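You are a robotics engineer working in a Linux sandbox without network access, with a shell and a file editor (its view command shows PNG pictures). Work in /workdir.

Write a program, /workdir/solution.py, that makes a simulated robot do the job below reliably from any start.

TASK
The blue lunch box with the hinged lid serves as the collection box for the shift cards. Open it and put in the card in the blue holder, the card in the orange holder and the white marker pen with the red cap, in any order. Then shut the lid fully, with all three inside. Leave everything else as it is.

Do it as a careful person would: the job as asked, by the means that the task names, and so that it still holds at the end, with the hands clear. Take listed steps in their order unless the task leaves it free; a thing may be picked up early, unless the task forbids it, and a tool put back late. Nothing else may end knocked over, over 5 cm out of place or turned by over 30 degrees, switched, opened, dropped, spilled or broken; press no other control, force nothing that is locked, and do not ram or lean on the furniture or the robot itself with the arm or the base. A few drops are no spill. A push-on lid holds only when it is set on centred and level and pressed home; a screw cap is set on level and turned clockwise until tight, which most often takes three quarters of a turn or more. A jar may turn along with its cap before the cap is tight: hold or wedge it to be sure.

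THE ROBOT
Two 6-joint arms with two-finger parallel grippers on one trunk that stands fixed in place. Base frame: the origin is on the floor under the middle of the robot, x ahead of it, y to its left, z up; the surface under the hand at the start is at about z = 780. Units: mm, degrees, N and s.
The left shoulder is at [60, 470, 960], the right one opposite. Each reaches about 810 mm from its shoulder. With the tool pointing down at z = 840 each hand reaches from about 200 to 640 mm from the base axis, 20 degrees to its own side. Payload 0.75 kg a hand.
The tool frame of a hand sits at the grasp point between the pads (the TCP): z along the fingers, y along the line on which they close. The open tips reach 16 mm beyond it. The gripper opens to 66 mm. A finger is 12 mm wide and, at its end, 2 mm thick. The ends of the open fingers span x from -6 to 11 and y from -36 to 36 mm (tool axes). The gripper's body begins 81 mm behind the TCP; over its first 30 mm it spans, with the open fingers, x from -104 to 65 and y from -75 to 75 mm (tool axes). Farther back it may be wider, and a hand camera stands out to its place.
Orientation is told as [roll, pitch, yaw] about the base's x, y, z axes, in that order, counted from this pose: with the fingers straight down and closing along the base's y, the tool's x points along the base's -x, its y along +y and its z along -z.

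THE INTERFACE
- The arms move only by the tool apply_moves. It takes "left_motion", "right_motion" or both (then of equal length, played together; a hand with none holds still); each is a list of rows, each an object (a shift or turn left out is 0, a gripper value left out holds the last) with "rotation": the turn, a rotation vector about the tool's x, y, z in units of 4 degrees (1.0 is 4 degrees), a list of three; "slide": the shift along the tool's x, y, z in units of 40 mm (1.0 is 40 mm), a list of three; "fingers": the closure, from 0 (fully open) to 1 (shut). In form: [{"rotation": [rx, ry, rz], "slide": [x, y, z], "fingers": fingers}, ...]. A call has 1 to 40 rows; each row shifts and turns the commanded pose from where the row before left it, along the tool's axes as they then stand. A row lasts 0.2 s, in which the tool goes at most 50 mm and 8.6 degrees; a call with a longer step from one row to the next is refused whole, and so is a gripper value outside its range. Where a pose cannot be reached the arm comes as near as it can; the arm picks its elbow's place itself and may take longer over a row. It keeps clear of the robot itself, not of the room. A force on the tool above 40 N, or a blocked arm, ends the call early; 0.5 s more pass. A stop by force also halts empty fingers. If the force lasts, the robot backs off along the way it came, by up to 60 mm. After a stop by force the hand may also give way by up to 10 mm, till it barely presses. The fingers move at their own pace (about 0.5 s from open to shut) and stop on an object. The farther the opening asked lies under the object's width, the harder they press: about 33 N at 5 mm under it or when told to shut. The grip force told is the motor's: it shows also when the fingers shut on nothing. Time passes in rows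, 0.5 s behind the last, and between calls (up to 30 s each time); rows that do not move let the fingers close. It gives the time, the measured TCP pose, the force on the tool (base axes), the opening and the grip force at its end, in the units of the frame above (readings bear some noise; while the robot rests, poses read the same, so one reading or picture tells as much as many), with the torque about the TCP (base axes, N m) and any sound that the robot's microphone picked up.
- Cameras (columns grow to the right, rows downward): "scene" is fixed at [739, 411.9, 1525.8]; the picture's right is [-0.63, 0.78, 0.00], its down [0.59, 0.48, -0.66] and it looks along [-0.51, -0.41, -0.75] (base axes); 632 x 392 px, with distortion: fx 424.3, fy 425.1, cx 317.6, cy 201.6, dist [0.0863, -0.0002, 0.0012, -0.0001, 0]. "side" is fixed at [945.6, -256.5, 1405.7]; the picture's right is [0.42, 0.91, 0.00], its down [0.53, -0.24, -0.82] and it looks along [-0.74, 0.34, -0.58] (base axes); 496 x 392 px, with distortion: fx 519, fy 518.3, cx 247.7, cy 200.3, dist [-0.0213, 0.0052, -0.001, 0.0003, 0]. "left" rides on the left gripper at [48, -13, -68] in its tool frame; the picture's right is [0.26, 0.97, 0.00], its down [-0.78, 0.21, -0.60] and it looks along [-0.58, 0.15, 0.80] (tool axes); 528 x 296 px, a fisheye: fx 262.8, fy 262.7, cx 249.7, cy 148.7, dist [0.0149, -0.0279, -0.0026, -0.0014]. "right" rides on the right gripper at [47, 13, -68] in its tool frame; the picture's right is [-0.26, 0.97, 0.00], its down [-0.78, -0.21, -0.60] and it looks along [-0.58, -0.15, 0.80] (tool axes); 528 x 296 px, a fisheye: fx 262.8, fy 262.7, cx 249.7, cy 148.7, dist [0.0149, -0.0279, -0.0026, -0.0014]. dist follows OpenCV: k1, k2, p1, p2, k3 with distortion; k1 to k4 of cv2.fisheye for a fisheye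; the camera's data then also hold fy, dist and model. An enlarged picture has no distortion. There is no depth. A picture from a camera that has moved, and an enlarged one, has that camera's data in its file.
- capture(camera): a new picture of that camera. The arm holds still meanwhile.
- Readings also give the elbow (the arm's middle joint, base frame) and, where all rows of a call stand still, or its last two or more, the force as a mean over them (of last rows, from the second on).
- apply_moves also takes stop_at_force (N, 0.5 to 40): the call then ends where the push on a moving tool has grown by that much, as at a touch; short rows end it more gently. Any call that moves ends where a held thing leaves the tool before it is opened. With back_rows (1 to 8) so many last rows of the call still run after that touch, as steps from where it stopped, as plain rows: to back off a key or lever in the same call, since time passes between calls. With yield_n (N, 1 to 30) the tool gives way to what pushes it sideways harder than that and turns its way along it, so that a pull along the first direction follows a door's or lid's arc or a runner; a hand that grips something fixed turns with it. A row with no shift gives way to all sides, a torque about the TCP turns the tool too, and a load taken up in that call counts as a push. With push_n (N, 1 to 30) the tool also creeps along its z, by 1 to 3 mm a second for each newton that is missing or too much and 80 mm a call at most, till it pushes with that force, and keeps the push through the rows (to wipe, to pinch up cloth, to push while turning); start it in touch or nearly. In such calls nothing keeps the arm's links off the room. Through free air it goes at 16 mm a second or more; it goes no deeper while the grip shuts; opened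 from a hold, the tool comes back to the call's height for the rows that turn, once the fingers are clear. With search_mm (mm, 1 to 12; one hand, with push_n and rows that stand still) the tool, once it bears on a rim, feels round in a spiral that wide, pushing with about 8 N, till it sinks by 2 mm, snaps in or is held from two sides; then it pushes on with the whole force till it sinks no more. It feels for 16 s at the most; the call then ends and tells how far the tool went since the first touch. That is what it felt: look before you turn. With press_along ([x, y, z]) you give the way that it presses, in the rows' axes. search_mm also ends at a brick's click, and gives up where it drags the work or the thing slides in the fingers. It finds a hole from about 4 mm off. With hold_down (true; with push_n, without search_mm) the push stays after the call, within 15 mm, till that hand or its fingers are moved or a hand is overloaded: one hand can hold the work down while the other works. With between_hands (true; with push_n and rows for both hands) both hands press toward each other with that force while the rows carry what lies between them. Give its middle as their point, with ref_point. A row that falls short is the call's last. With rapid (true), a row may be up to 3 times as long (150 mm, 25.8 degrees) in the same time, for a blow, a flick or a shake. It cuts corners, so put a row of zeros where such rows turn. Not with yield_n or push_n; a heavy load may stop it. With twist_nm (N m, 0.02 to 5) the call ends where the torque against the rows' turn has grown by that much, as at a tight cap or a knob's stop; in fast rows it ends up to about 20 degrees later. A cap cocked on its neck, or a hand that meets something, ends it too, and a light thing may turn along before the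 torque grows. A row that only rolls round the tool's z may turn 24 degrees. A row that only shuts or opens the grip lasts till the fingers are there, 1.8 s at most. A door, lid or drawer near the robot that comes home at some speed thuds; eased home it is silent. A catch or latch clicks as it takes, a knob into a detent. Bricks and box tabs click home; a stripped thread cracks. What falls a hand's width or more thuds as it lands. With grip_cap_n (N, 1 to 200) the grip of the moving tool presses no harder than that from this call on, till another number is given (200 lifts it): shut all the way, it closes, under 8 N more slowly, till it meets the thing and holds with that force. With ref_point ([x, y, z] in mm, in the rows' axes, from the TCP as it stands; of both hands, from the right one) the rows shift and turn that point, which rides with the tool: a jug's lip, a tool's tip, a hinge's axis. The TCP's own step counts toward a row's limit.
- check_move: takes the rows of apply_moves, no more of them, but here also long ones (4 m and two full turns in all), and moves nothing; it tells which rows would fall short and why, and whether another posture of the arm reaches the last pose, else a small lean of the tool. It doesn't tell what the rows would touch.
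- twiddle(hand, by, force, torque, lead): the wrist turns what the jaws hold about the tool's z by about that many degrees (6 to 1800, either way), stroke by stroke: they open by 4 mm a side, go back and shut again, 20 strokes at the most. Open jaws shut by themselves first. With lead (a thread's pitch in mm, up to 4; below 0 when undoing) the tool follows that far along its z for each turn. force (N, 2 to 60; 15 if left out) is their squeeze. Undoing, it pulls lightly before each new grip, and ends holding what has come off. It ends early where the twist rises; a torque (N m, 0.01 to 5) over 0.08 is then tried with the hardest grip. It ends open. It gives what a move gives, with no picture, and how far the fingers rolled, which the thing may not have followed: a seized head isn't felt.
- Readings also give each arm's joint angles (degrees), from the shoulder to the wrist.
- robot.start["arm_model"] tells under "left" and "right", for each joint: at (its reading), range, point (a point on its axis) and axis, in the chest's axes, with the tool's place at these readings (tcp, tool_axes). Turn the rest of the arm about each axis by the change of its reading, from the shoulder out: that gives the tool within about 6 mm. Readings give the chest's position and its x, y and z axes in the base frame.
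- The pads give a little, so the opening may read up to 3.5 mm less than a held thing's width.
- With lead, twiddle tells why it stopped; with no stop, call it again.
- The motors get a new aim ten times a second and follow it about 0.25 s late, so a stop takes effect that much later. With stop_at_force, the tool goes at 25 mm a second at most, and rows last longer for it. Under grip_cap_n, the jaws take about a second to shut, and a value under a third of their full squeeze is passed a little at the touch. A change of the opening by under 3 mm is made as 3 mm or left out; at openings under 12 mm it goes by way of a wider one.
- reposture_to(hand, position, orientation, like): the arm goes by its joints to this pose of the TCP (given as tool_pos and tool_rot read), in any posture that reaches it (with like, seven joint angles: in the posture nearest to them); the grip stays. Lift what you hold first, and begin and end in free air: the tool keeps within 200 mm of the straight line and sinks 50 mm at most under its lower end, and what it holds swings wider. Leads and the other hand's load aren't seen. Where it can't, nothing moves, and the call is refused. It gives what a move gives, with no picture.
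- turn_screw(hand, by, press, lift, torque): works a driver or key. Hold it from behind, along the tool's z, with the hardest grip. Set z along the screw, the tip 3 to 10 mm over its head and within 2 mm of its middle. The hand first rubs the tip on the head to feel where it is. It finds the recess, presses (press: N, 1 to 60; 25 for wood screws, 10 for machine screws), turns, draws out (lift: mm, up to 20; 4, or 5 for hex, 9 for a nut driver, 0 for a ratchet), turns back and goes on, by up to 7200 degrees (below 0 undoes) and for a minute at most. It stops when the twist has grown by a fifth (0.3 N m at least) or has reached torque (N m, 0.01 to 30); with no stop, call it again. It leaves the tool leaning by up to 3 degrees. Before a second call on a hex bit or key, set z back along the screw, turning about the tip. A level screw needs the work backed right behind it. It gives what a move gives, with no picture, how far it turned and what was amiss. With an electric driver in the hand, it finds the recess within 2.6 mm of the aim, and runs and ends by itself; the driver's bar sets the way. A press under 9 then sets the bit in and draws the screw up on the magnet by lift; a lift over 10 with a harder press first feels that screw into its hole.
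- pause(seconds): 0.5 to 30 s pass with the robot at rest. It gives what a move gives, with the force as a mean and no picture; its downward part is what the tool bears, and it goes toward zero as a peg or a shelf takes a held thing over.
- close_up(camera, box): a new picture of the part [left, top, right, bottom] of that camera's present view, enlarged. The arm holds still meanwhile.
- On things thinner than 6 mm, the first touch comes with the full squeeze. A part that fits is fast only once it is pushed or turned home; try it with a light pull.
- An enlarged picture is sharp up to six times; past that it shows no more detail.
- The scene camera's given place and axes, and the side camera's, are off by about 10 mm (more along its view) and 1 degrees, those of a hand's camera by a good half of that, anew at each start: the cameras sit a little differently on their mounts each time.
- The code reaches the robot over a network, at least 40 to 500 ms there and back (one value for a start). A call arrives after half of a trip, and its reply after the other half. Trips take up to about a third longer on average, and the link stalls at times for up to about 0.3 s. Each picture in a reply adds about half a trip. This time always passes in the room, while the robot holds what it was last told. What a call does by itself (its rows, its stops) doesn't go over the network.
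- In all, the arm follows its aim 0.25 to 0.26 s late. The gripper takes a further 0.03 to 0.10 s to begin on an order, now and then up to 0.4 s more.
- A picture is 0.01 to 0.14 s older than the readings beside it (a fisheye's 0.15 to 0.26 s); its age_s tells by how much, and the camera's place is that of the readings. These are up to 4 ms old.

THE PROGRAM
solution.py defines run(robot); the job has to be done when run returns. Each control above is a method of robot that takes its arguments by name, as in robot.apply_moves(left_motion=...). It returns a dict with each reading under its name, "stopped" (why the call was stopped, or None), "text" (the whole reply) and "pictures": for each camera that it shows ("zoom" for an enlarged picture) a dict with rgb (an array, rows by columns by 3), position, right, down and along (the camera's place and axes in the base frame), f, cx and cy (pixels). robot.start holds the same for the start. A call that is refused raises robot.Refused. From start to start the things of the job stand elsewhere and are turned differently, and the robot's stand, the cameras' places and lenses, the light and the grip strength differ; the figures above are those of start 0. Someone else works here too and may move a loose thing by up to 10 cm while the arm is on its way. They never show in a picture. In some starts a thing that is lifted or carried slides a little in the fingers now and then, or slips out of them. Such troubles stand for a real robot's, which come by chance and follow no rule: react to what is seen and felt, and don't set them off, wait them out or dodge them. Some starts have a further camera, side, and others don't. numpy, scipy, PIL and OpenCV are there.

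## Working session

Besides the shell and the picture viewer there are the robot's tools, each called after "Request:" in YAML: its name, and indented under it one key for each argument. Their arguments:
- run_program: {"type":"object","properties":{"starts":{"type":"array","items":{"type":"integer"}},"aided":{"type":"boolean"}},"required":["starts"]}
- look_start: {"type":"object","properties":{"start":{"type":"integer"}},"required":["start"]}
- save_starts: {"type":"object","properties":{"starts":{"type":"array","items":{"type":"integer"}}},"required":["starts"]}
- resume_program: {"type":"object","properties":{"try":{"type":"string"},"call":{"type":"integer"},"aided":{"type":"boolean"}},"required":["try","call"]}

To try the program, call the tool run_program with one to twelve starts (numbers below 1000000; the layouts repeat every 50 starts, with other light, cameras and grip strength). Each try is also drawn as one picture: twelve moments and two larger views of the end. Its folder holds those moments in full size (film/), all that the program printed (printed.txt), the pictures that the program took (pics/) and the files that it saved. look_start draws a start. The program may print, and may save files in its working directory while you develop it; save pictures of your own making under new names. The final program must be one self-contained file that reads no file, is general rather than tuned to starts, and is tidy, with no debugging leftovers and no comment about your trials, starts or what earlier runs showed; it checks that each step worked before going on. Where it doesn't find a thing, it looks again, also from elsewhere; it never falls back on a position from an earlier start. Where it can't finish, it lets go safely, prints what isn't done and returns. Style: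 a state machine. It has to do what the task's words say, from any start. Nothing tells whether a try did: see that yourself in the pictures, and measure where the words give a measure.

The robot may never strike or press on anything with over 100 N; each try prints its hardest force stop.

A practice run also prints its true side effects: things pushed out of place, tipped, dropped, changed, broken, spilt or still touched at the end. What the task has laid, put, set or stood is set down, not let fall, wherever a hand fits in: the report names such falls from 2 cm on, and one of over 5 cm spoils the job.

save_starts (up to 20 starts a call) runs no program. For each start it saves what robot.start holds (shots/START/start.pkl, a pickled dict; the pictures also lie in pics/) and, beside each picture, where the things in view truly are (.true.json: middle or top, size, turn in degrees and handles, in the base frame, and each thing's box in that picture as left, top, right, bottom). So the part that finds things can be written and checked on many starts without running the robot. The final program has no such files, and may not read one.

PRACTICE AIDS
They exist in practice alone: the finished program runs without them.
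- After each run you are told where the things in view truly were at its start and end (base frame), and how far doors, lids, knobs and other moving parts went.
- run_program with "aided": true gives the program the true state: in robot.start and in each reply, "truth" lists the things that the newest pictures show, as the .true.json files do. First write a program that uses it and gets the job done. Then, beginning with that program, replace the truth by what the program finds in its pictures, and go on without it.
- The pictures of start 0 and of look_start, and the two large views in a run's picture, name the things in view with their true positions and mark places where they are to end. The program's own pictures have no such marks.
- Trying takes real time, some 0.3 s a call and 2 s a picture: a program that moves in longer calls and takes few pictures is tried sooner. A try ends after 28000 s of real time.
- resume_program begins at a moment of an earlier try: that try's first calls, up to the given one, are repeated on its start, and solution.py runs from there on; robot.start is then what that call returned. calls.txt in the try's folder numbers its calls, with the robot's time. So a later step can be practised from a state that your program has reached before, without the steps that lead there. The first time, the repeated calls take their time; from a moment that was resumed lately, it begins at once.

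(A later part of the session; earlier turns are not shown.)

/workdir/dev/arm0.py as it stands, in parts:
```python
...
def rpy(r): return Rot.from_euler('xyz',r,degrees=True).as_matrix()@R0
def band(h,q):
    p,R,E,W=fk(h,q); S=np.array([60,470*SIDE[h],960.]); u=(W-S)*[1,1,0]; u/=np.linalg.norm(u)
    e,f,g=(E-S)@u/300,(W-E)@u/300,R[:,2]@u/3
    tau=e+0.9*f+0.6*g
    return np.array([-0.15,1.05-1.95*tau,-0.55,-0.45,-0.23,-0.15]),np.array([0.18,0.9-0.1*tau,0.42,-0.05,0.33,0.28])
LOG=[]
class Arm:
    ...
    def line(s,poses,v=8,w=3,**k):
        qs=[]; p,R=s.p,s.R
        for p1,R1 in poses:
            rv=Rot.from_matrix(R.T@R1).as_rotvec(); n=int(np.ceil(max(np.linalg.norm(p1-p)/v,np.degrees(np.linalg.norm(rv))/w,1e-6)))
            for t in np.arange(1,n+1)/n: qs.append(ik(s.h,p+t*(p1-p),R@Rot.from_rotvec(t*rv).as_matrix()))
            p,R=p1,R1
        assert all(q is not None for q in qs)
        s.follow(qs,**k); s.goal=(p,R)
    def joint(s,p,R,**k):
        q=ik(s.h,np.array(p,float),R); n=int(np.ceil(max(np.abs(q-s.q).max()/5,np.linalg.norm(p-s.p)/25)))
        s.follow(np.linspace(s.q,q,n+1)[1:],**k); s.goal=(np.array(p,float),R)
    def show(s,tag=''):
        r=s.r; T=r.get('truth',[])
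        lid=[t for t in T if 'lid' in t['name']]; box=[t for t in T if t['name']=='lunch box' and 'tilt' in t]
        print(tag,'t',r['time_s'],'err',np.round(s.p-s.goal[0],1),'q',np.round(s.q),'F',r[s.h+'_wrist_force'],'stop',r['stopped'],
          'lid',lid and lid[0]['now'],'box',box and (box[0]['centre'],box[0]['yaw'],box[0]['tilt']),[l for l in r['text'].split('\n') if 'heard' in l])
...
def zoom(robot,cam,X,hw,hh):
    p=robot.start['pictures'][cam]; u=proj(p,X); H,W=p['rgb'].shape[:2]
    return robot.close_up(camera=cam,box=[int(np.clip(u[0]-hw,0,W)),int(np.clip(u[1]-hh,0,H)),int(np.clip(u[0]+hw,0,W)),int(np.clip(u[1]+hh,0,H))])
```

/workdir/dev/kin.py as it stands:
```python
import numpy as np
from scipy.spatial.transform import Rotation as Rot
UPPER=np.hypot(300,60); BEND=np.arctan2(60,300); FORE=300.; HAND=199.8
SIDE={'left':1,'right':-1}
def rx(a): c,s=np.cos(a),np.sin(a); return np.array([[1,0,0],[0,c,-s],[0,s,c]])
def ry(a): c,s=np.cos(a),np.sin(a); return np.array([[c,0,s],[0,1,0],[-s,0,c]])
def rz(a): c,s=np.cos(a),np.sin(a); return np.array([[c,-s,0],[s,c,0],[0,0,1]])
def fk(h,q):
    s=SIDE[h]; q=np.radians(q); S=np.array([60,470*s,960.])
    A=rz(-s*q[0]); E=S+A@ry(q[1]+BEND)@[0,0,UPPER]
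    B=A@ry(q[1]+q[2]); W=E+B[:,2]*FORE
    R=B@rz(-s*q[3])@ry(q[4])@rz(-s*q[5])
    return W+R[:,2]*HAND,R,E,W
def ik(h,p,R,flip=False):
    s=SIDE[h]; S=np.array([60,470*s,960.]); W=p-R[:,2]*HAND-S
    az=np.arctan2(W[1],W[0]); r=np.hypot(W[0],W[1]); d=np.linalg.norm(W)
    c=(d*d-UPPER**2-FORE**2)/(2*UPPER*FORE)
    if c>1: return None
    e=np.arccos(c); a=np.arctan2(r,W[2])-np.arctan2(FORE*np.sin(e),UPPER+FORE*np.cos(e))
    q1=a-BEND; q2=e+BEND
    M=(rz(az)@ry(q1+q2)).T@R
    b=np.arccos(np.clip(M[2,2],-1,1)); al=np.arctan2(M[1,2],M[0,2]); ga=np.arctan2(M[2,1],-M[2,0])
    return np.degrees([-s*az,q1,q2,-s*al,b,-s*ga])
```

View /workdir/tmp/a.png

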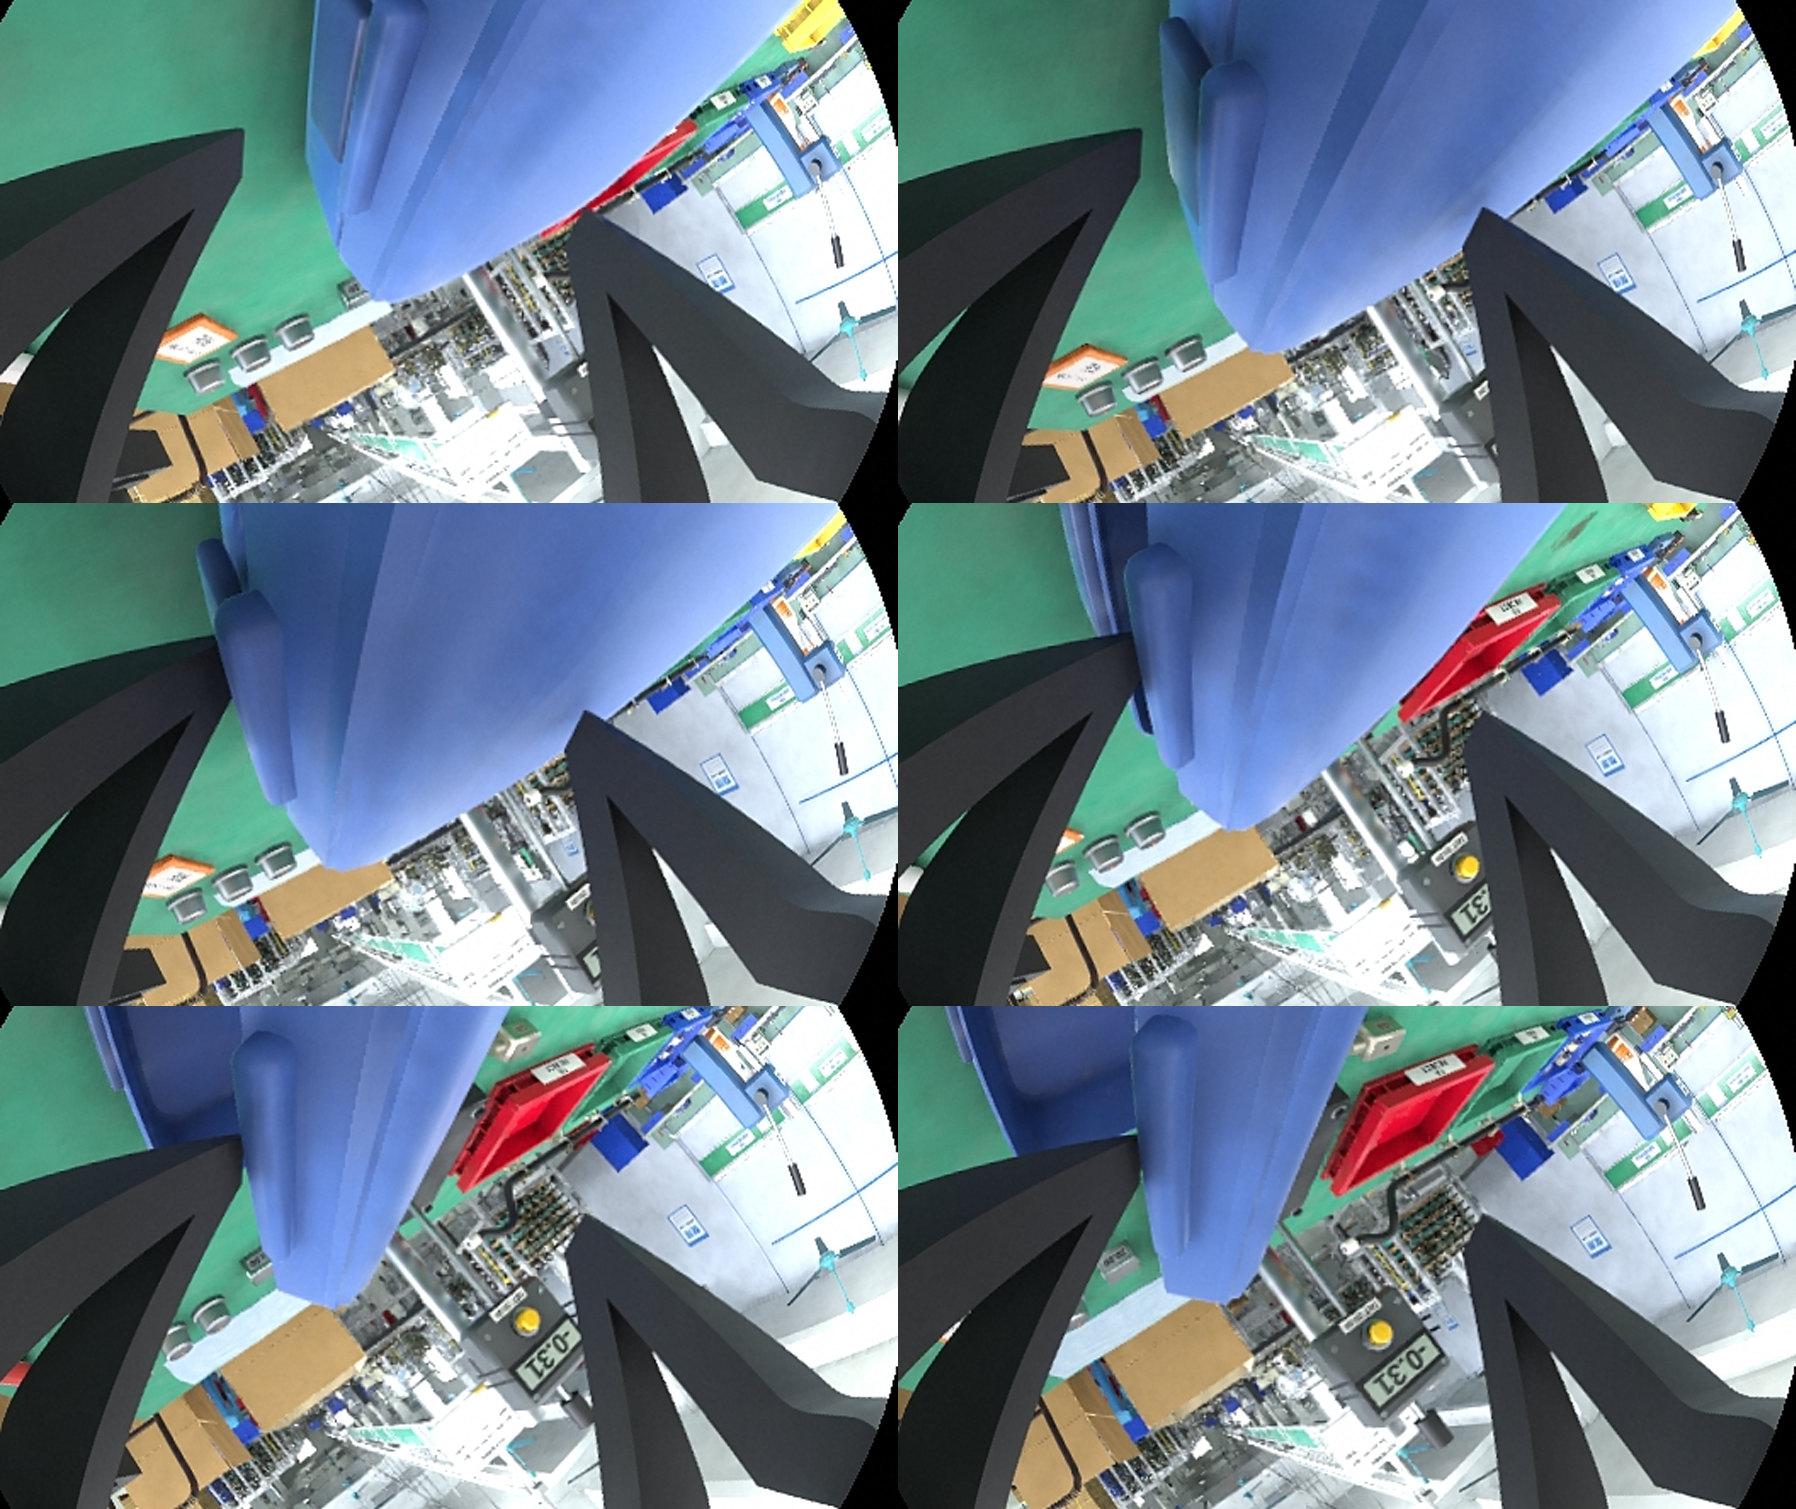

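```bash
cd /workdir; sed -i 's/np.array(\[0.18,0.9-0.1\*tau,/np.array([0.18,max(0.35,1.72-0.83*tau),/' dev/arm0.py; cat dev/kin.py dev/arm0.py > solution.py; cat >> solution.py <<'EOF'
Z=np.array([0,0,1.])
def run(robot):
    L=Arm(robot,'left');Rr=Arm(robot,'right')
    Rr.joint([280,-330,1080.],rpy([0,0,0]))
    def state():
        lid=[t for t in L.r['truth'] if 'lid' in t['name']][0]
        H=np.array(lid['pivot']); u=-np.cross(lid['axis'],Z); return H,u/np.linalg.norm(u),lid['now']
    H,u,_=state(); print(H,u)
    def pose(al,r,n,be,s):
        # contact point s mm up the -x edge of the shut fingers
        R=rpy([0,-(90-be),0]); al=np.radians(al)
        c=H+r*(np.cos(al)*u+np.sin(al)*Z)+n*(-np.sin(al)*u+np.cos(al)*Z)
        return c-R@np.array([-1.5-s*np.sin(np.radians(22)),0,16-s*np.cos(np.radians(22))]),R
    for be,s,full in [(68,18,0),(58,22,0),(50,20,1)]:
        H,u,_=state()
        p,R=pose(0,165,4,be,s); L.joint(p+[0,0,70],R,f=1); L.line([(p,R)]); L.show('ready')
        H0=H.copy()
        for r in range(152,134,-2):
            L.line([pose(0,r,4,be,s)],v=2)
            if np.linalg.norm(state()[0]-H0)>0.9: break
        L.show('touch %d'%r); H=H0+(r-146)*u
        for al in [3,6,12]+([20,30,40,50,60,70,80,90,95] if full else []):
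            L.line([pose(al,146-0.1*min(al,20),4,be if al<12 else max(30,be-(al-12)*0.7),s)],v=3); L.show(str((be,al)))
            if al in (12,40,70): zoom(robot,'scene',[500,66,860],60,50); robot.capture(camera='left')
        if not full:
            L.line([pose(1,146,4,be,s)],v=3); L.line([pose(0,165,4,be,s)],v=5); L.show('back')
            L.line([(L.p+[0,0,70],L.R)])
    L.line([(L.p-L.R[:,2]*50,L.R)]); L.show()
    L.joint(np.array([420,66,1000.]),rpy([0,-15,0]),f=0); robot.capture(camera='left')
    L.joint(np.array([300,330,1080.]),rpy([0,0,0]))
    zoom(robot,'scene',[560,66,870],100,90); zoom(robot,'side',[560,66,870],110,110)
    for d in [560,575,585,592,598,560]:
        L.joint(np.array([60+np.sqrt(d*d-140**2),470,900]),rpy([0,0,0])); L.show(str(d))
    pickle.dump(LOG,open('log.pkl','wb'))
EOF
```

```text
(no output)
```

Request:
run_program:
  starts: [0]
  aided: true

```text
start 0: the program ran to its end; ended at 110 s after 68 calls; force stops 0; side effects: none; picture: runs/010_start0/film.png
truly, at the start (base frame, mm): second lunch box lid middle [524.0, 66.0, 847.0], turned to -0.0 degrees (shut 0.0, open 105.0); shift card holder middle [343.0, 211.0, 783.0], turned -168.0 degrees; shift card holder middle [367.0, -190.0, 783.0], turned -82.0 degrees; marker pen middle [287.0, -99.0, 789.0], turned -80.0 degrees; steel hob knob middle [349.0, -292.0, 792.0], turned 176.0 degrees; steel hob knob middle [401.0, -291.0, 792.0], turned -180.0 degrees; lunch box middle [527.0, 66.0, 801.0], turned -90.0 degrees; steel hob knob middle [448.0, -292.0, 792.0], turned -177.0 degrees; height gauge set key middle [650.0, -181.0, 977.0], slid to -0.0 (shut 0.0, open 5.0); height gauge plunger middle [650.0, -210.0, 1004.0], slid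 to -0.0 (shut 0.0, open 60.0); 20 mm gauge block middle [515.0, -250.0, 790.0], turned -176.0 degrees; drilled valve casting middle [607.0, -79.0, 792.0], turned 180.0 degrees
truly, at the end (base frame, mm): second lunch box lid middle [666.0, 61.0, 890.0], turned to 105.0 degrees (shut 0.0, open 105.0); shift card holder middle [343.0, 211.0, 783.0], turned -168.0 degrees; lunch box top [554.0, 62.0, 784.0], turned -90.0 degrees; shift card holder middle [367.0, -190.0, 783.0], turned -82.0 degrees; marker pen middle [287.0, -99.0, 789.0], turned -80.0 degrees; steel hob knob middle [349.0, -292.0, 792.0], turned 176.0 degrees; steel hob knob middle [401.0, -291.0, 792.0], turned -180.0 degrees; steel hob knob middle [448.0, -292.0, 792.0], turned -177.0 degrees; cotton rag middle [487.0, -452.0, 781.0], its own corners [[621.0, -364.0, 781.0], [364.0, -359.0, 782.0], [357.0, -531.0, 781.0], [613.0, -536.0, 781.0]], 100% lying open; 20 mm gauge block middle [515.0, -250.0, 790.0], turned -176.0 degrees; main bench right drawer middle [570.0, 164.0, 666.0], slid to 0.0 (shut 0.0, open 320.0); height gauge plunger middle [650.0, -210.0, 1004.0], slid to -0.0 (shut 0.0, open 60.0); height gauge set key middle [650.0, -181.0, 977.0], slid to -0.0 (shut 0.0, open 5.0); lunch box middle [554.0, 62.0, 801.0], turned -90.0 degrees
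truly, parts that move: second lunch box lid turns from 0 (shut) to 105 (open) degrees: -0 at the start, -0 to 105 on the way, 105 at the end; height gauge set key slides from 0 (shut) to 5 (open) mm: -0 at the start, -0 to -0 on the way, -0 at the end; height gauge plunger slides from 0 (shut) to 60 (open) mm: -0 at the start, -0 to -0 on the way, -0 at the end; main bench right drawer slides from 0 (shut) to 320 (open) mm: 0 at the start, 0 to 0 on the way, 0 at the end
50, 12) t 67.2 err [-0.5 -1.   2.4] q [ 56.  39.  82. -48.  46.  86.] F [-0.8, 1.8, -9.4] stop None lid 8.6 box ([542.0, 62.0, 801.0], -89.0, 0) []
(50, 20) t 70.2 err [ 0.8 -0.1  3.8] q [ 56.  37.  83. -55.  46.  92.] F [12.1, -19.1, -6.7] stop None lid 17.1 box ([545.0, 62.0, 801.0], -90.0, 0) []
(50, 30) t 72.5 err [-0.3 -0.7  2.5] q [ 57.  36.  84. -65.  47.  99.] F [9.6, -12.7, -6.8] stop None lid 25.9 box ([548.0, 62.0, 801.0], -90.0, 0) []
(50, 40) t 74.9 err [ 0.4 -0.2  2.2] q [ 57.  37.  83. -74.  49. 105.] F [-11.1, 16.5, 2.7] stop None lid 35.3 box ([551.0, 62.0, 801.0], -90.0, 0) []
(50, 50) t 78.0 err [-0.1 -0.7  1. ] q [ 55.  37.  79. -72.  48. 100.] F [-12.3, 13.4, 1.3] stop None lid 44.7 box ([553.0, 62.0, 801.0], -91.0, 0) []
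(50, 60) t 80.6 err [ 0.1 -1.   4.2] q [ 53.  38.  74. -68.  48.  94.] F [-14.1, 15.5, 2.3] stop None lid 55.8 box ([554.0, 62.0, 801.0], -90.0, 0) []
(50, 70) t 83.1 err [2.2 0.6 2.2] q [ 51.  40.  68. -66.  47.  89.] F [-16.0, 17.2, 0.3] stop None lid 66.7 box ([554.0, 62.0, 801.0], -90.0, 0) []
(50, 80) t 86.2 err [ 1.1 -0.7  2.7] q [ 49.  43.  61. -63.  47.  83.] F [-16.6, 19.8, -0.2] stop None lid 78.4 box ([554.0, 62.0, 801.0], -90.0, 0) []
(50, 90) t 88.8 err [1.6 0.4 1.5] q [ 47.  48.  54. -59.  48.  77.] F [-20.6, 20.0, -1.4] stop None lid 105.0 box ([554.0, 62.0, 801.0], -90.0, 0) []
(50, 95) t 90.3 err [1.9 0.1 1.2] q [ 46.  50.  49. -57.  48.  74.] F [-21.7, 20.9, -1.5] stop None lid 105.0 box ([554.0, 62.0, 801.0], -90.0, 0) []
 t 92.5 err [2.4 1.1 5. ] q [ 49.  41.  60. -59.  49.  79.] F [19.9, -20.9, -1.9] stop None lid 105.0 box ([554.0, 62.0, 801.0], -90.0, 0) []
560 t 103.5 err [ 0.1 -1.2 -3.2] q [-0. 43. 56.  1. 82. -0.] F [-24.6, -0.3, -1.3] stop None lid 105.0 box ([554.0, 62.0, 801.0], -90.0, 0) []
575 t 104.6 err [ 0.1 -1.2 -3.6] q [-0. 47. 47.  1. 86. -0.] F [-32.4, 0.9, -4.5] stop None lid 105.0 box ([554.0, 62.0, 801.0], -90.0, 0) []
585 t 105.8 err [-0.2 -1.  -4.1] q [-0. 51. 41.  1. 89. -0.] F [-32.9, 0.0, -5.7] stop None lid 105.0 box ([554.0, 62.0, 801.0], -90.0, 0) []
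592 t 106.8 err [ 0.5 -1.2 -3.7] q [-0. 54. 34.  1. 92. -0.] F [-35.8, -0.1, -4.8] stop None lid 105.0 box ([554.0, 62.0, 801.0], -90.0, 0) []
598 t 107.8 err [ 0.6 -1.2 -3.9] q [-0. 57. 28.  1. 95.  0.] F [-34.4, -0.6, -4.5] stop None lid 105.0 box ([554.0, 62.0, 801.0], -90.0, 0) []
560 t 109.9 err [ 0.4 -1.  -3. ] q [-0. 42. 56.  1. 82. -0.] F [30.6, -0.8, 0.5] stop None lid 105.0 box ([554.0, 62.0, 801.0], -90.0, 0) []
```

```bash
cd /workdir; cut -c1-220 runs/010_start0/printed.txt | head -60
```

```text
[598.  66. 824.] [-1. -0. -0.]
ready t 8.4 err [ 1.6 -0.3  2. ] q [ 54.  39.  80. -23.  50.  68.] F [3.1, -4.5, 5.2] stop None lid -0.0 box ([527.0, 66.0, 801.0], -90.0, 0) []
touch 142 t 16.5 err [-1.6 -1.3  2.9] q [ 52.  41.  75. -22.  52.  64.] F [-14.6, 16.9, 2.5] stop None lid -0.0 box ([528.0, 65.0, 801.0], -90.0, 0) []
(68, 3) t 17.6 err [-1.8  0.3 -1.7] q [ 52.  41.  75. -22.  53.  64.] F [6.3, -8.4, -7.8] stop None lid 0.2 box ([528.0, 65.0, 802.0], -90.0, 0) []
(68, 6) t 19.2 err [-1.1 -1.   1.1] q [ 52.  40.  74. -21.  54.  63.] F [-2.4, 2.8, -9.8] stop None lid -0.0 box ([530.0, 65.0, 801.0], -90.0, 0) []
(68, 12) t 21.0 err [-0.5  0.3  1.9] q [ 52.  39.  73. -21.  56.  62.] F [-1.7, 2.1, -9.1] stop None lid -0.0 box ([532.0, 65.0, 801.0], -90.0, 0) []
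back t 27.2 err [-0.9 -0.7  3.8] q [ 54.  39.  79. -23.  51.  67.] F [2.8, -3.5, 5.8] stop None lid -0.0 box ([534.0, 63.0, 801.0], -89.0, 0) []
ready t 33.8 err [ 0.9 -1.6  3. ] q [ 57.  39.  83. -38.  45.  82.] F [2.4, -4.3, 6.4] stop None lid -0.0 box ([534.0, 63.0, 801.0], -89.0, 0) []
touch 144 t 40.7 err [-0.2 -0.4  3. ] q [ 55.  41.  80. -37.  45.  78.] F [-12.3, 16.4, 3.2] stop None lid -0.0 box ([534.0, 63.0, 801.0], -89.0, 0) []
(58, 3) t 41.8 err [-0.9 -0.6  1.3] q [ 55.  41.  80. -36.  46.  77.] F [-1.7, 1.5, -9.8] stop None lid 2.1 box ([534.0, 63.0, 801.0], -89.0, 0) []
(58, 6) t 43.2 err [ 0.4 -0.6  2.1] q [ 54.  40.  79. -36.  47.  76.] F [-2.6, 2.4, -10.4] stop None lid 4.9 box ([536.0, 62.0, 802.0], -89.0, 0) []
(58, 12) t 45.0 err [-0.3 -0.4  1.2] q [ 54.  39.  78. -35.  49.  74.] F [-2.3, 3.3, -10.4] stop None lid 10.0 box ([538.0, 62.0, 801.0], -89.0, 0) []
back t 50.2 err [2.3 0.7 3.8] q [ 56.  39.  83. -39.  45.  82.] F [11.4, -17.8, -6.1] stop None lid -0.0 box ([538.0, 62.0, 801.0], -89.0, 0) []
ready t 57.1 err [ 0.9 -1.   2.6] q [ 58.  40.  86. -53.  44.  95.] F [-0.8, -0.2, 5.3] stop None lid -0.0 box ([538.0, 62.0, 801.0], -89.0, 0) []
touch 146 t 63.2 err [ 1.6 -2.1  5.2] q [ 56.  41.  83. -51.  43.  91.] F [-8.9, 13.0, 4.6] stop None lid -0.0 box ([539.0, 62.0, 801.0], -89.0, 0) []
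(50, 3) t 64.3 err [-0.3 -0.6  2.6] q [ 57.  40.  83. -50.  44.  90.] F [10.8, -17.4, -9.6] stop None lid 0.3 box ([539.0, 62.0, 802.0], -89.0, 0) []
(50, 6) t 65.5 err [1.2 0.7 1.4] q [ 56.  40.  83. -49.  45.  89.] F [-1.6, 2.0, -10.2] stop None lid 2.5 box ([542.0, 62.0, 801.0], -89.0, 0) []
(50, 12) t 67.2 err [-0.5 -1.   2.4] q [ 56.  39.  82. -48.  46.  86.] F [-0.8, 1.8, -9.4] stop None lid 8.6 box ([542.0, 62.0, 801.0], -89.0, 0) []
(50, 20) t 70.2 err [ 0.8 -0.1  3.8] q [ 56.  37.  83. -55.  46.  92.] F [12.1, -19.1, -6.7] stop None lid 17.1 box ([545.0, 62.0, 801.0], -90.0, 0) []
(50, 30) t 72.5 err [-0.3 -0.7  2.5] q [ 57.  36.  84. -65.  47.  99.] F [9.6, -12.7, -6.8] stop None lid 25.9 box ([548.0, 62.0, 801.0], -90.0, 0) []
(50, 40) t 74.9 err [ 0.4 -0.2  2.2] q [ 57.  37.  83. -74.  49. 105.] F [-11.1, 16.5, 2.7] stop None lid 35.3 box ([551.0, 62.0, 801.0], -90.0, 0) []
(50, 50) t 78.0 err [-0.1 -0.7  1. ] q [ 55.  37.  79. -72.  48. 100.] F [-12.3, 13.4, 1.3] stop None lid 44.7 box ([553.0, 62.0, 801.0], -91.0, 0) []
(50, 60) t 80.6 err [ 0.1 -1.   4.2] q [ 53.  38.  74. -68.  48.  94.] F [-14.1, 15.5, 2.3] stop None lid 55.8 box ([554.0, 62.0, 801.0], -90.0, 0) []
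(50, 70) t 83.1 err [2.2 0.6 2.2] q [ 51.  40.  68. -66.  47.  89.] F [-16.0, 17.2, 0.3] stop None lid 66.7 box ([554.0, 62.0, 801.0], -90.0, 0) []
(50, 80) t 86.2 err [ 1.1 -0.7  2.7] q [ 49.  43.  61. -63.  47.  83.] F [-16.6, 19.8, -0.2] stop None lid 78.4 box ([554.0, 62.0, 801.0], -90.0, 0) []
(50, 90) t 88.8 err [1.6 0.4 1.5] q [ 47.  48.  54. -59.  48.  77.] F [-20.6, 20.0, -1.4] stop None lid 105.0 box ([554.0, 62.0, 801.0], -90.0, 0) []
(50, 95) t 90.3 err [1.9 0.1 1.2] q [ 46.  50.  49. -57.  48.  74.] F [-21.7, 20.9, -1.5] stop None lid 105.0 box ([554.0, 62.0, 801.0], -90.0, 0) []
 t 92.5 err [2.4 1.1 5. ] q [ 49.  41.  60. -59.  49.  79.] F [19.9, -20.9, -1.9] stop None lid 105.0 box ([554.0, 62.0, 801.0], -90.0, 0) []
560 t 103.5 err [ 0.1 -1.2 -3.2] q [-0. 43. 56.  1. 82. -0.] F [-24.6, -0.3, -1.3] stop None lid 105.0 box ([554.0, 62.0, 801.0], -90.0, 0) []
575 t 104.6 err [ 0.1 -1.2 -3.6] q [-0. 47. 47.  1. 86. -0.] F [-32.4, 0.9, -4.5] stop None lid 105.0 box ([554.0, 62.0, 801.0], -90.0, 0) []
585 t 105.8 err [-0.2 -1.  -4.1] q [-0. 51. 41.  1. 89. -0.] F [-32.9, 0.0, -5.7] stop None lid 105.0 box ([554.0, 62.0, 801.0], -90.0, 0) []
592 t 106.8 err [ 0.5 -1.2 -3.7] q [-0. 54. 34.  1. 92. -0.] F [-35.8, -0.1, -4.8] stop None lid 105.0 box ([554.0, 62.0, 801.0], -90.0, 0) []
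598 t 107.8 err [ 0.6 -1.2 -3.9] q [-0. 57. 28.  1. 95.  0.] F [-34.4, -0.6, -4.5] stop None lid 105.0 box ([554.0, 62.0, 801.0], -90.0, 0) []
560 t 109.9 err [ 0.4 -1.  -3. ] q [-0. 42. 56.  1. 82. -0.] F [30.6, -0.8, 0.5] stop None lid 105.0 box ([554.0, 62.0, 801.0], -90.0, 0) []
```

```bash
cd /workdir; ls; ls dev runs; cat dev/kin.py; cat dev/arm0.py; cat dev/common.py
```

```text
dev
pics
runs
shots
solution.py
start0
tmp
dev:
arm0.py
common.py
explib.py
f1.py
f2.py
g1.py
kin.py
mont.py

runs:
002_start1
004_start0
005_start0
006_start0
007_start0
008_start0
008_start1
008_start2
009_start0
010_start0
import numpy as np
from scipy.spatial.transform import Rotation as Rot
UPPER=np.hypot(300,60); BEND=np.arctan2(60,300); FORE=300.; HAND=199.8
SIDE={'left':1,'right':-1}
def rx(a): c,s=np.cos(a),np.sin(a); return np.array([[1,0,0],[0,c,-s],[0,s,c]])
def ry(a): c,s=np.cos(a),np.sin(a); return np.array([[c,0,s],[0,1,0],[-s,0,c]])
def rz(a): c,s=np.cos(a),np.sin(a); return np.array([[c,-s,0],[s,c,0],[0,0,1]])
def fk(h,q):
    s=SIDE[h]; q=np.radians(q); S=np.array([60,470*s,960.])
    A=rz(-s*q[0]); E=S+A@ry(q[1]+BEND)@[0,0,UPPER]
    B=A@ry(q[1]+q[2]); W=E+B[:,2]*FORE
    R=B@rz(-s*q[3])@ry(q[4])@rz(-s*q[5])
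    return W+R[:,2]*HAND,R,E,W
def ik(h,p,R,flip=False):
    s=SIDE[h]; S=np.array([60,470*s,960.]); W=p-R[:,2]*HAND-S
    az=np.arctan2(W[1],W[0]); r=np.hypot(W[0],W[1]); d=np.linalg.norm(W)
    c=(d*d-UPPER**2-FORE**2)/(2*UPPER*FORE)
    if c>1: return None
    e=np.arccos(c); a=np.arctan2(r,W[2])-np.arctan2(FORE*np.sin(e),UPPER+FORE*np.cos(e))
    q1=a-BEND; q2=e+BEND
    M=(rz(az)@ry(q1+q2)).T@R
    b=np.arccos(np.clip(M[2,2],-1,1)); al=np.arctan2(M[1,2],M[0,2]); ga=np.arctan2(M[2,1],-M[2,0])
    return np.degrees([-s*az,q1,q2,-s*al,b,-s*ga])
import numpy as np, cv2, pickle
from scipy.spatial.transform import Rotation as Rot
R0=np.diag([-1.,1,-1])
def rpy(r): return Rot.from_euler('xyz',r,degrees=True).as_matrix()@R0
def band(h,q):
    p,R,E,W=fk(h,q); S=np.array([60,470*SIDE[h],960.]); u=(W-S)*[1,1,0]; u/=np.linalg.norm(u)
    e,f,g=(E-S)@u/300,(W-E)@u/300,R[:,2]@u/3
    tau=e+0.9*f+0.6*g
    return np.array([-0.15,1.05-1.95*tau,-0.55,-0.45,-0.23,-0.15]),np.array([0.18,max(0.35,1.72-0.83*tau),0.42,-0.05,0.33,0.28])
LOG=[]
class Arm:
    def __init__(s,robot,h):
        s.robot=robot;s.h=h;s.take(robot.start); s.qc=s.q.copy(); s.w=66
    def take(s,r):
        s.r=r; s.p=np.array(r[s.h+'_tool_pos']); s.R=rpy(r[s.h+'_tool_rot']); s.q=ik(s.h,s.p,s.R)
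        if s.q is None: s.q=np.delete(r[s.h+'_joint angles'],2)
    def follow(s,qs,f=None,**k):
        q=s.q; qc=s.qc; cmds=[]
        for qd in qs:
            lo,hi=band(s.h,qd); d=qd-q
            qn=qd+np.where(d>0.03,hi,np.where(d<-0.03,lo,np.clip(qc-q,lo,hi)))
            a,A=fk(s.h,qc)[:2]; b,B=fk(s.h,qn)[:2]
            n=int(np.ceil(max(np.linalg.norm(b-a)/45,np.degrees(Rot.from_matrix(A.T@B).magnitude())/8,1e-6)))
            cmds+=list(np.linspace(qc,qn,n+1)[1:]); q,qc=qd,qn
        for i in range(0,len(cmds),40):
            rows=[]; p,R=fk(s.h,s.qc)[:2]
            for c in cmds[i:i+40]:
                p1,R1=fk(s.h,c)[:2]
                rows.append({'rotation':(np.degrees(Rot.from_matrix(R.T@R1).as_rotvec())/4).tolist(),'slide':(R.T@(p1-p)/40).tolist()}); p,R=p1,R1
                if f is not None: rows[-1]['fingers']=f
            q0=s.q; s.take(s.robot.apply_moves(**{s.h+'_motion':rows},**k)); s.qc=c
            LOG.append((s.h,q0,np.array(cmds[i:i+40]),s.q,s.r['stopped'],s.r[s.h+'_wrist_force'],s.r[s.h+'_wrist_torque']))
            if s.r['stopped']: print('STOP',s.r['text'])
    def line(s,poses,v=8,w=3,**k):
        qs=[]; p,R=s.p,s.R
        for p1,R1 in poses:
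            rv=Rot.from_matrix(R.T@R1).as_rotvec(); n=int(np.ceil(max(np.linalg.norm(p1-p)/v,np.degrees(np.linalg.norm(rv))/w,1e-6)))
            for t in np.arange(1,n+1)/n: qs.append(ik(s.h,p+t*(p1-p),R@Rot.from_rotvec(t*rv).as_matrix()))
            p,R=p1,R1
        assert all(q is not None for q in qs)
        s.follow(qs,**k); s.goal=(p,R)
    def joint(s,p,R,**k):
        q=ik(s.h,np.array(p,float),R); n=int(np.ceil(max(np.abs(q-s.q).max()/5,np.linalg.norm(p-s.p)/25)))
        s.follow(np.linspace(s.q,q,n+1)[1:],**k); s.goal=(np.array(p,float),R)
    def show(s,tag=''):
        r=s.r; T=r.get('truth',[])
        lid=[t for t in T if 'lid' in t['name']]; box=[t for t in T if t['name']=='lunch box' and 'tilt' in t]
        print(tag,'t',r['time_s'],'err',np.round(s.p-s.goal[0],1),'q',np.round(s.q),'F',r[s.h+'_wrist_force'],'stop',r['stopped'],
          'lid',lid and lid[0]['now'],'box',box and (box[0]['centre'],box[0]['yaw'],box[0]['tilt']),[l for l in r['text'].split('\n') if 'heard' in l])
def proj(p,X):
    d=np.asarray(X,float)-p['position']; c=np.array([d@p['right'],d@p['down'],d@p['along']])
    return np.array([p['cx']+p['f']*c[0]/c[2],p['cy']+p['f']*c[1]/c[2]])
def zoom(robot,cam,X,hw,hh):
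    p=robot.start['pictures'][cam]; u=proj(p,X); H,W=p['rgb'].shape[:2]
    return robot.close_up(camera=cam,box=[int(np.clip(u[0]-hw,0,W)),int(np.clip(u[1]-hh,0,H)),int(np.clip(u[0]+hw,0,W)),int(np.clip(u[1]+hh,0,H))])
import pickle, json, numpy as np, cv2, glob, os
def load(s):
    return pickle.load(open(f'/workdir/shots/{s}/start.pkl','rb'))
def truth(s):
    out={}
    th=[]
    for f in sorted(glob.glob(f'/workdir/shots/{s}/pics/*.true.json')):
        for t in json.load(open(f))['things']:
            t.setdefault('centre',t.get('top',[0,0,0])); key=(t['name'],tuple(t['centre']))
            if key not in out: out[key]=t
    return list(out.values())
def montage(ims, cols, path, scale=1.0):
    h=max(i.shape[0] for i in ims); w=max(i.shape[1] for i in ims)
    rows=(len(ims)+cols-1)//cols
    M=np.zeros((rows*h,cols*w,3),np.uint8)
    for k,i in enumerate(ims):
        M[(k//cols)*h:(k//cols)*h+i.shape[0],(k%cols)*w:(k%cols)*w+i.shape[1]]=i
    if scale!=1: M=cv2.resize(M,None,fx=scale,fy=scale,interpolation=cv2.INTER_AREA if scale<1 else cv2.INTER_CUBIC)
    cv2.imwrite(path,M[...,::-1])
```

```bash
cd /workdir; cat solution.py | sed -n '150,400p'; ls runs/010_start0 runs/010_start0/pics; cat shots/0/pics/000_scene.true.json | head -150
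```

```text
runs/010_start0:
calls.txt
film
film.png
log.pkl
pics
printed.txt
solution.py

runs/010_start0/pics:
000_left.json
000_left.png
000_right.json
000_right.png
000_scene.json
000_scene.png
000_side.json
000_side.png
016_zoom.json
016_zoom.png
017_left.json
017_left.png
035_zoom.json
035_zoom.png
036_left.json
036_left.png
053_zoom.json
053_zoom.png
054_left.json
054_left.png
059_zoom.json
059_zoom.png
060_left.json
060_left.png
066_zoom.json
066_zoom.png
067_left.json
067_left.png
075_left.json
075_left.png
077_zoom.json
077_zoom.png
078_zoom.json
078_zoom.png
{"time_s": 0.0, "things": [{"name": "second lunch box lid", "centre": [524.0, 66.0, 847.0], "handles": [[455.0, 66.0, 830.0]], "moves": "turns", "axis": [0.0, 1.0, 0.0], "pivot": [598.0, 66.0, 824.0], "now": -0.0, "shut_open": [0.0, 105.0], "box": [175, 242, 301, 359]}, {"name": "shift card holder", "centre": [343.0, 211.0, 783.0], "size": [86.0, 54.0, 6.0], "yaw": -168.0, "tilt": 0, "foot_top_z": [780.0, 786.0], "box": [338, 264, 379, 309]}, {"name": "shift card holder", "centre": [367.0, -190.0, 783.0], "size": [86.0, 54.0, 6.0], "yaw": -82.0, "tilt": 0, "foot_top_z": [780.0, 786.0], "box": [194, 183, 237, 212]}, {"name": "marker pen", "centre": [287.0, -99.0, 789.0], "size": [135.0, 20.0, 18.0], "yaw": -80.0, "tilt": 0, "foot_top_z": [780.0, 798.0], "box": [241, 181, 292, 209]}, {"name": "steel hob knob", "centre": [349.0, -292.0, 792.0], "size": [40.0, 40.0, 24.0], "yaw": 176.0, "tilt": 0, "foot_top_z": [780.0, 804.0], "box": [184, 164, 202, 180]}, {"name": "steel hob knob", "centre": [401.0, -291.0, 792.0], "size": [40.0, 40.0, 24.0], "yaw": -180.0, "tilt": 0, "foot_top_z": [780.0, 804.0], "box": [168, 175, 185, 193]}, {"name": "lunch box", "centre": [527.0, 66.0, 801.0], "size": [210.0, 138.0, 43.0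], "yaw": -90.0, "tilt": 0, "foot_top_z": [780.0, 823.0], "box": [178, 297, 301, 364]}, {"name": "steel hob knob", "centre": [448.0, -292.0, 792.0], "size": [40.0, 40.0, 24.0], "yaw": -177.0, "tilt": 0, "foot_top_z": [780.0, 804.0], "box": [150, 186, 168, 204]}, {"name": "height gauge set key", "centre": [650.0, -181.0, 977.0], "handles": [[650.0, -174.0, 977.0]], "moves": "slides", "axis": [0.0, -1.0, 0.0], "now": -0.0, "shut_open": [0.0, 5.0], "box": [59, 214, 73, 225]}, {"name": "height gauge plunger", "centre": [650.0, -210.0, 1004.0], "handles": [[650.0, -210.0, 1075.0]], "moves": "slides", "axis": [0.0, 0.0, 1.0], "now": -0.0, "shut_open": [0.0, 60.0], "box": [10, 155, 97, 268]}, {"name": "20 mm gauge block", "centre": [515.0, -250.0, 790.0], "size": [35.0, 30.0, 20.0], "yaw": -176.0, "tilt": 0, "foot_top_z": [780.0, 800.0], "box": [133, 210, 157, 232]}, {"name": "drilled valve casting", "centre": [607.0, -79.0, 792.0], "size": [52.0, 28.0, 24.0], "yaw": 180.0, "tilt": 0, "foot_top_z": [780.0, 804.0], "box": [141, 280, 171, 308]}]}
```

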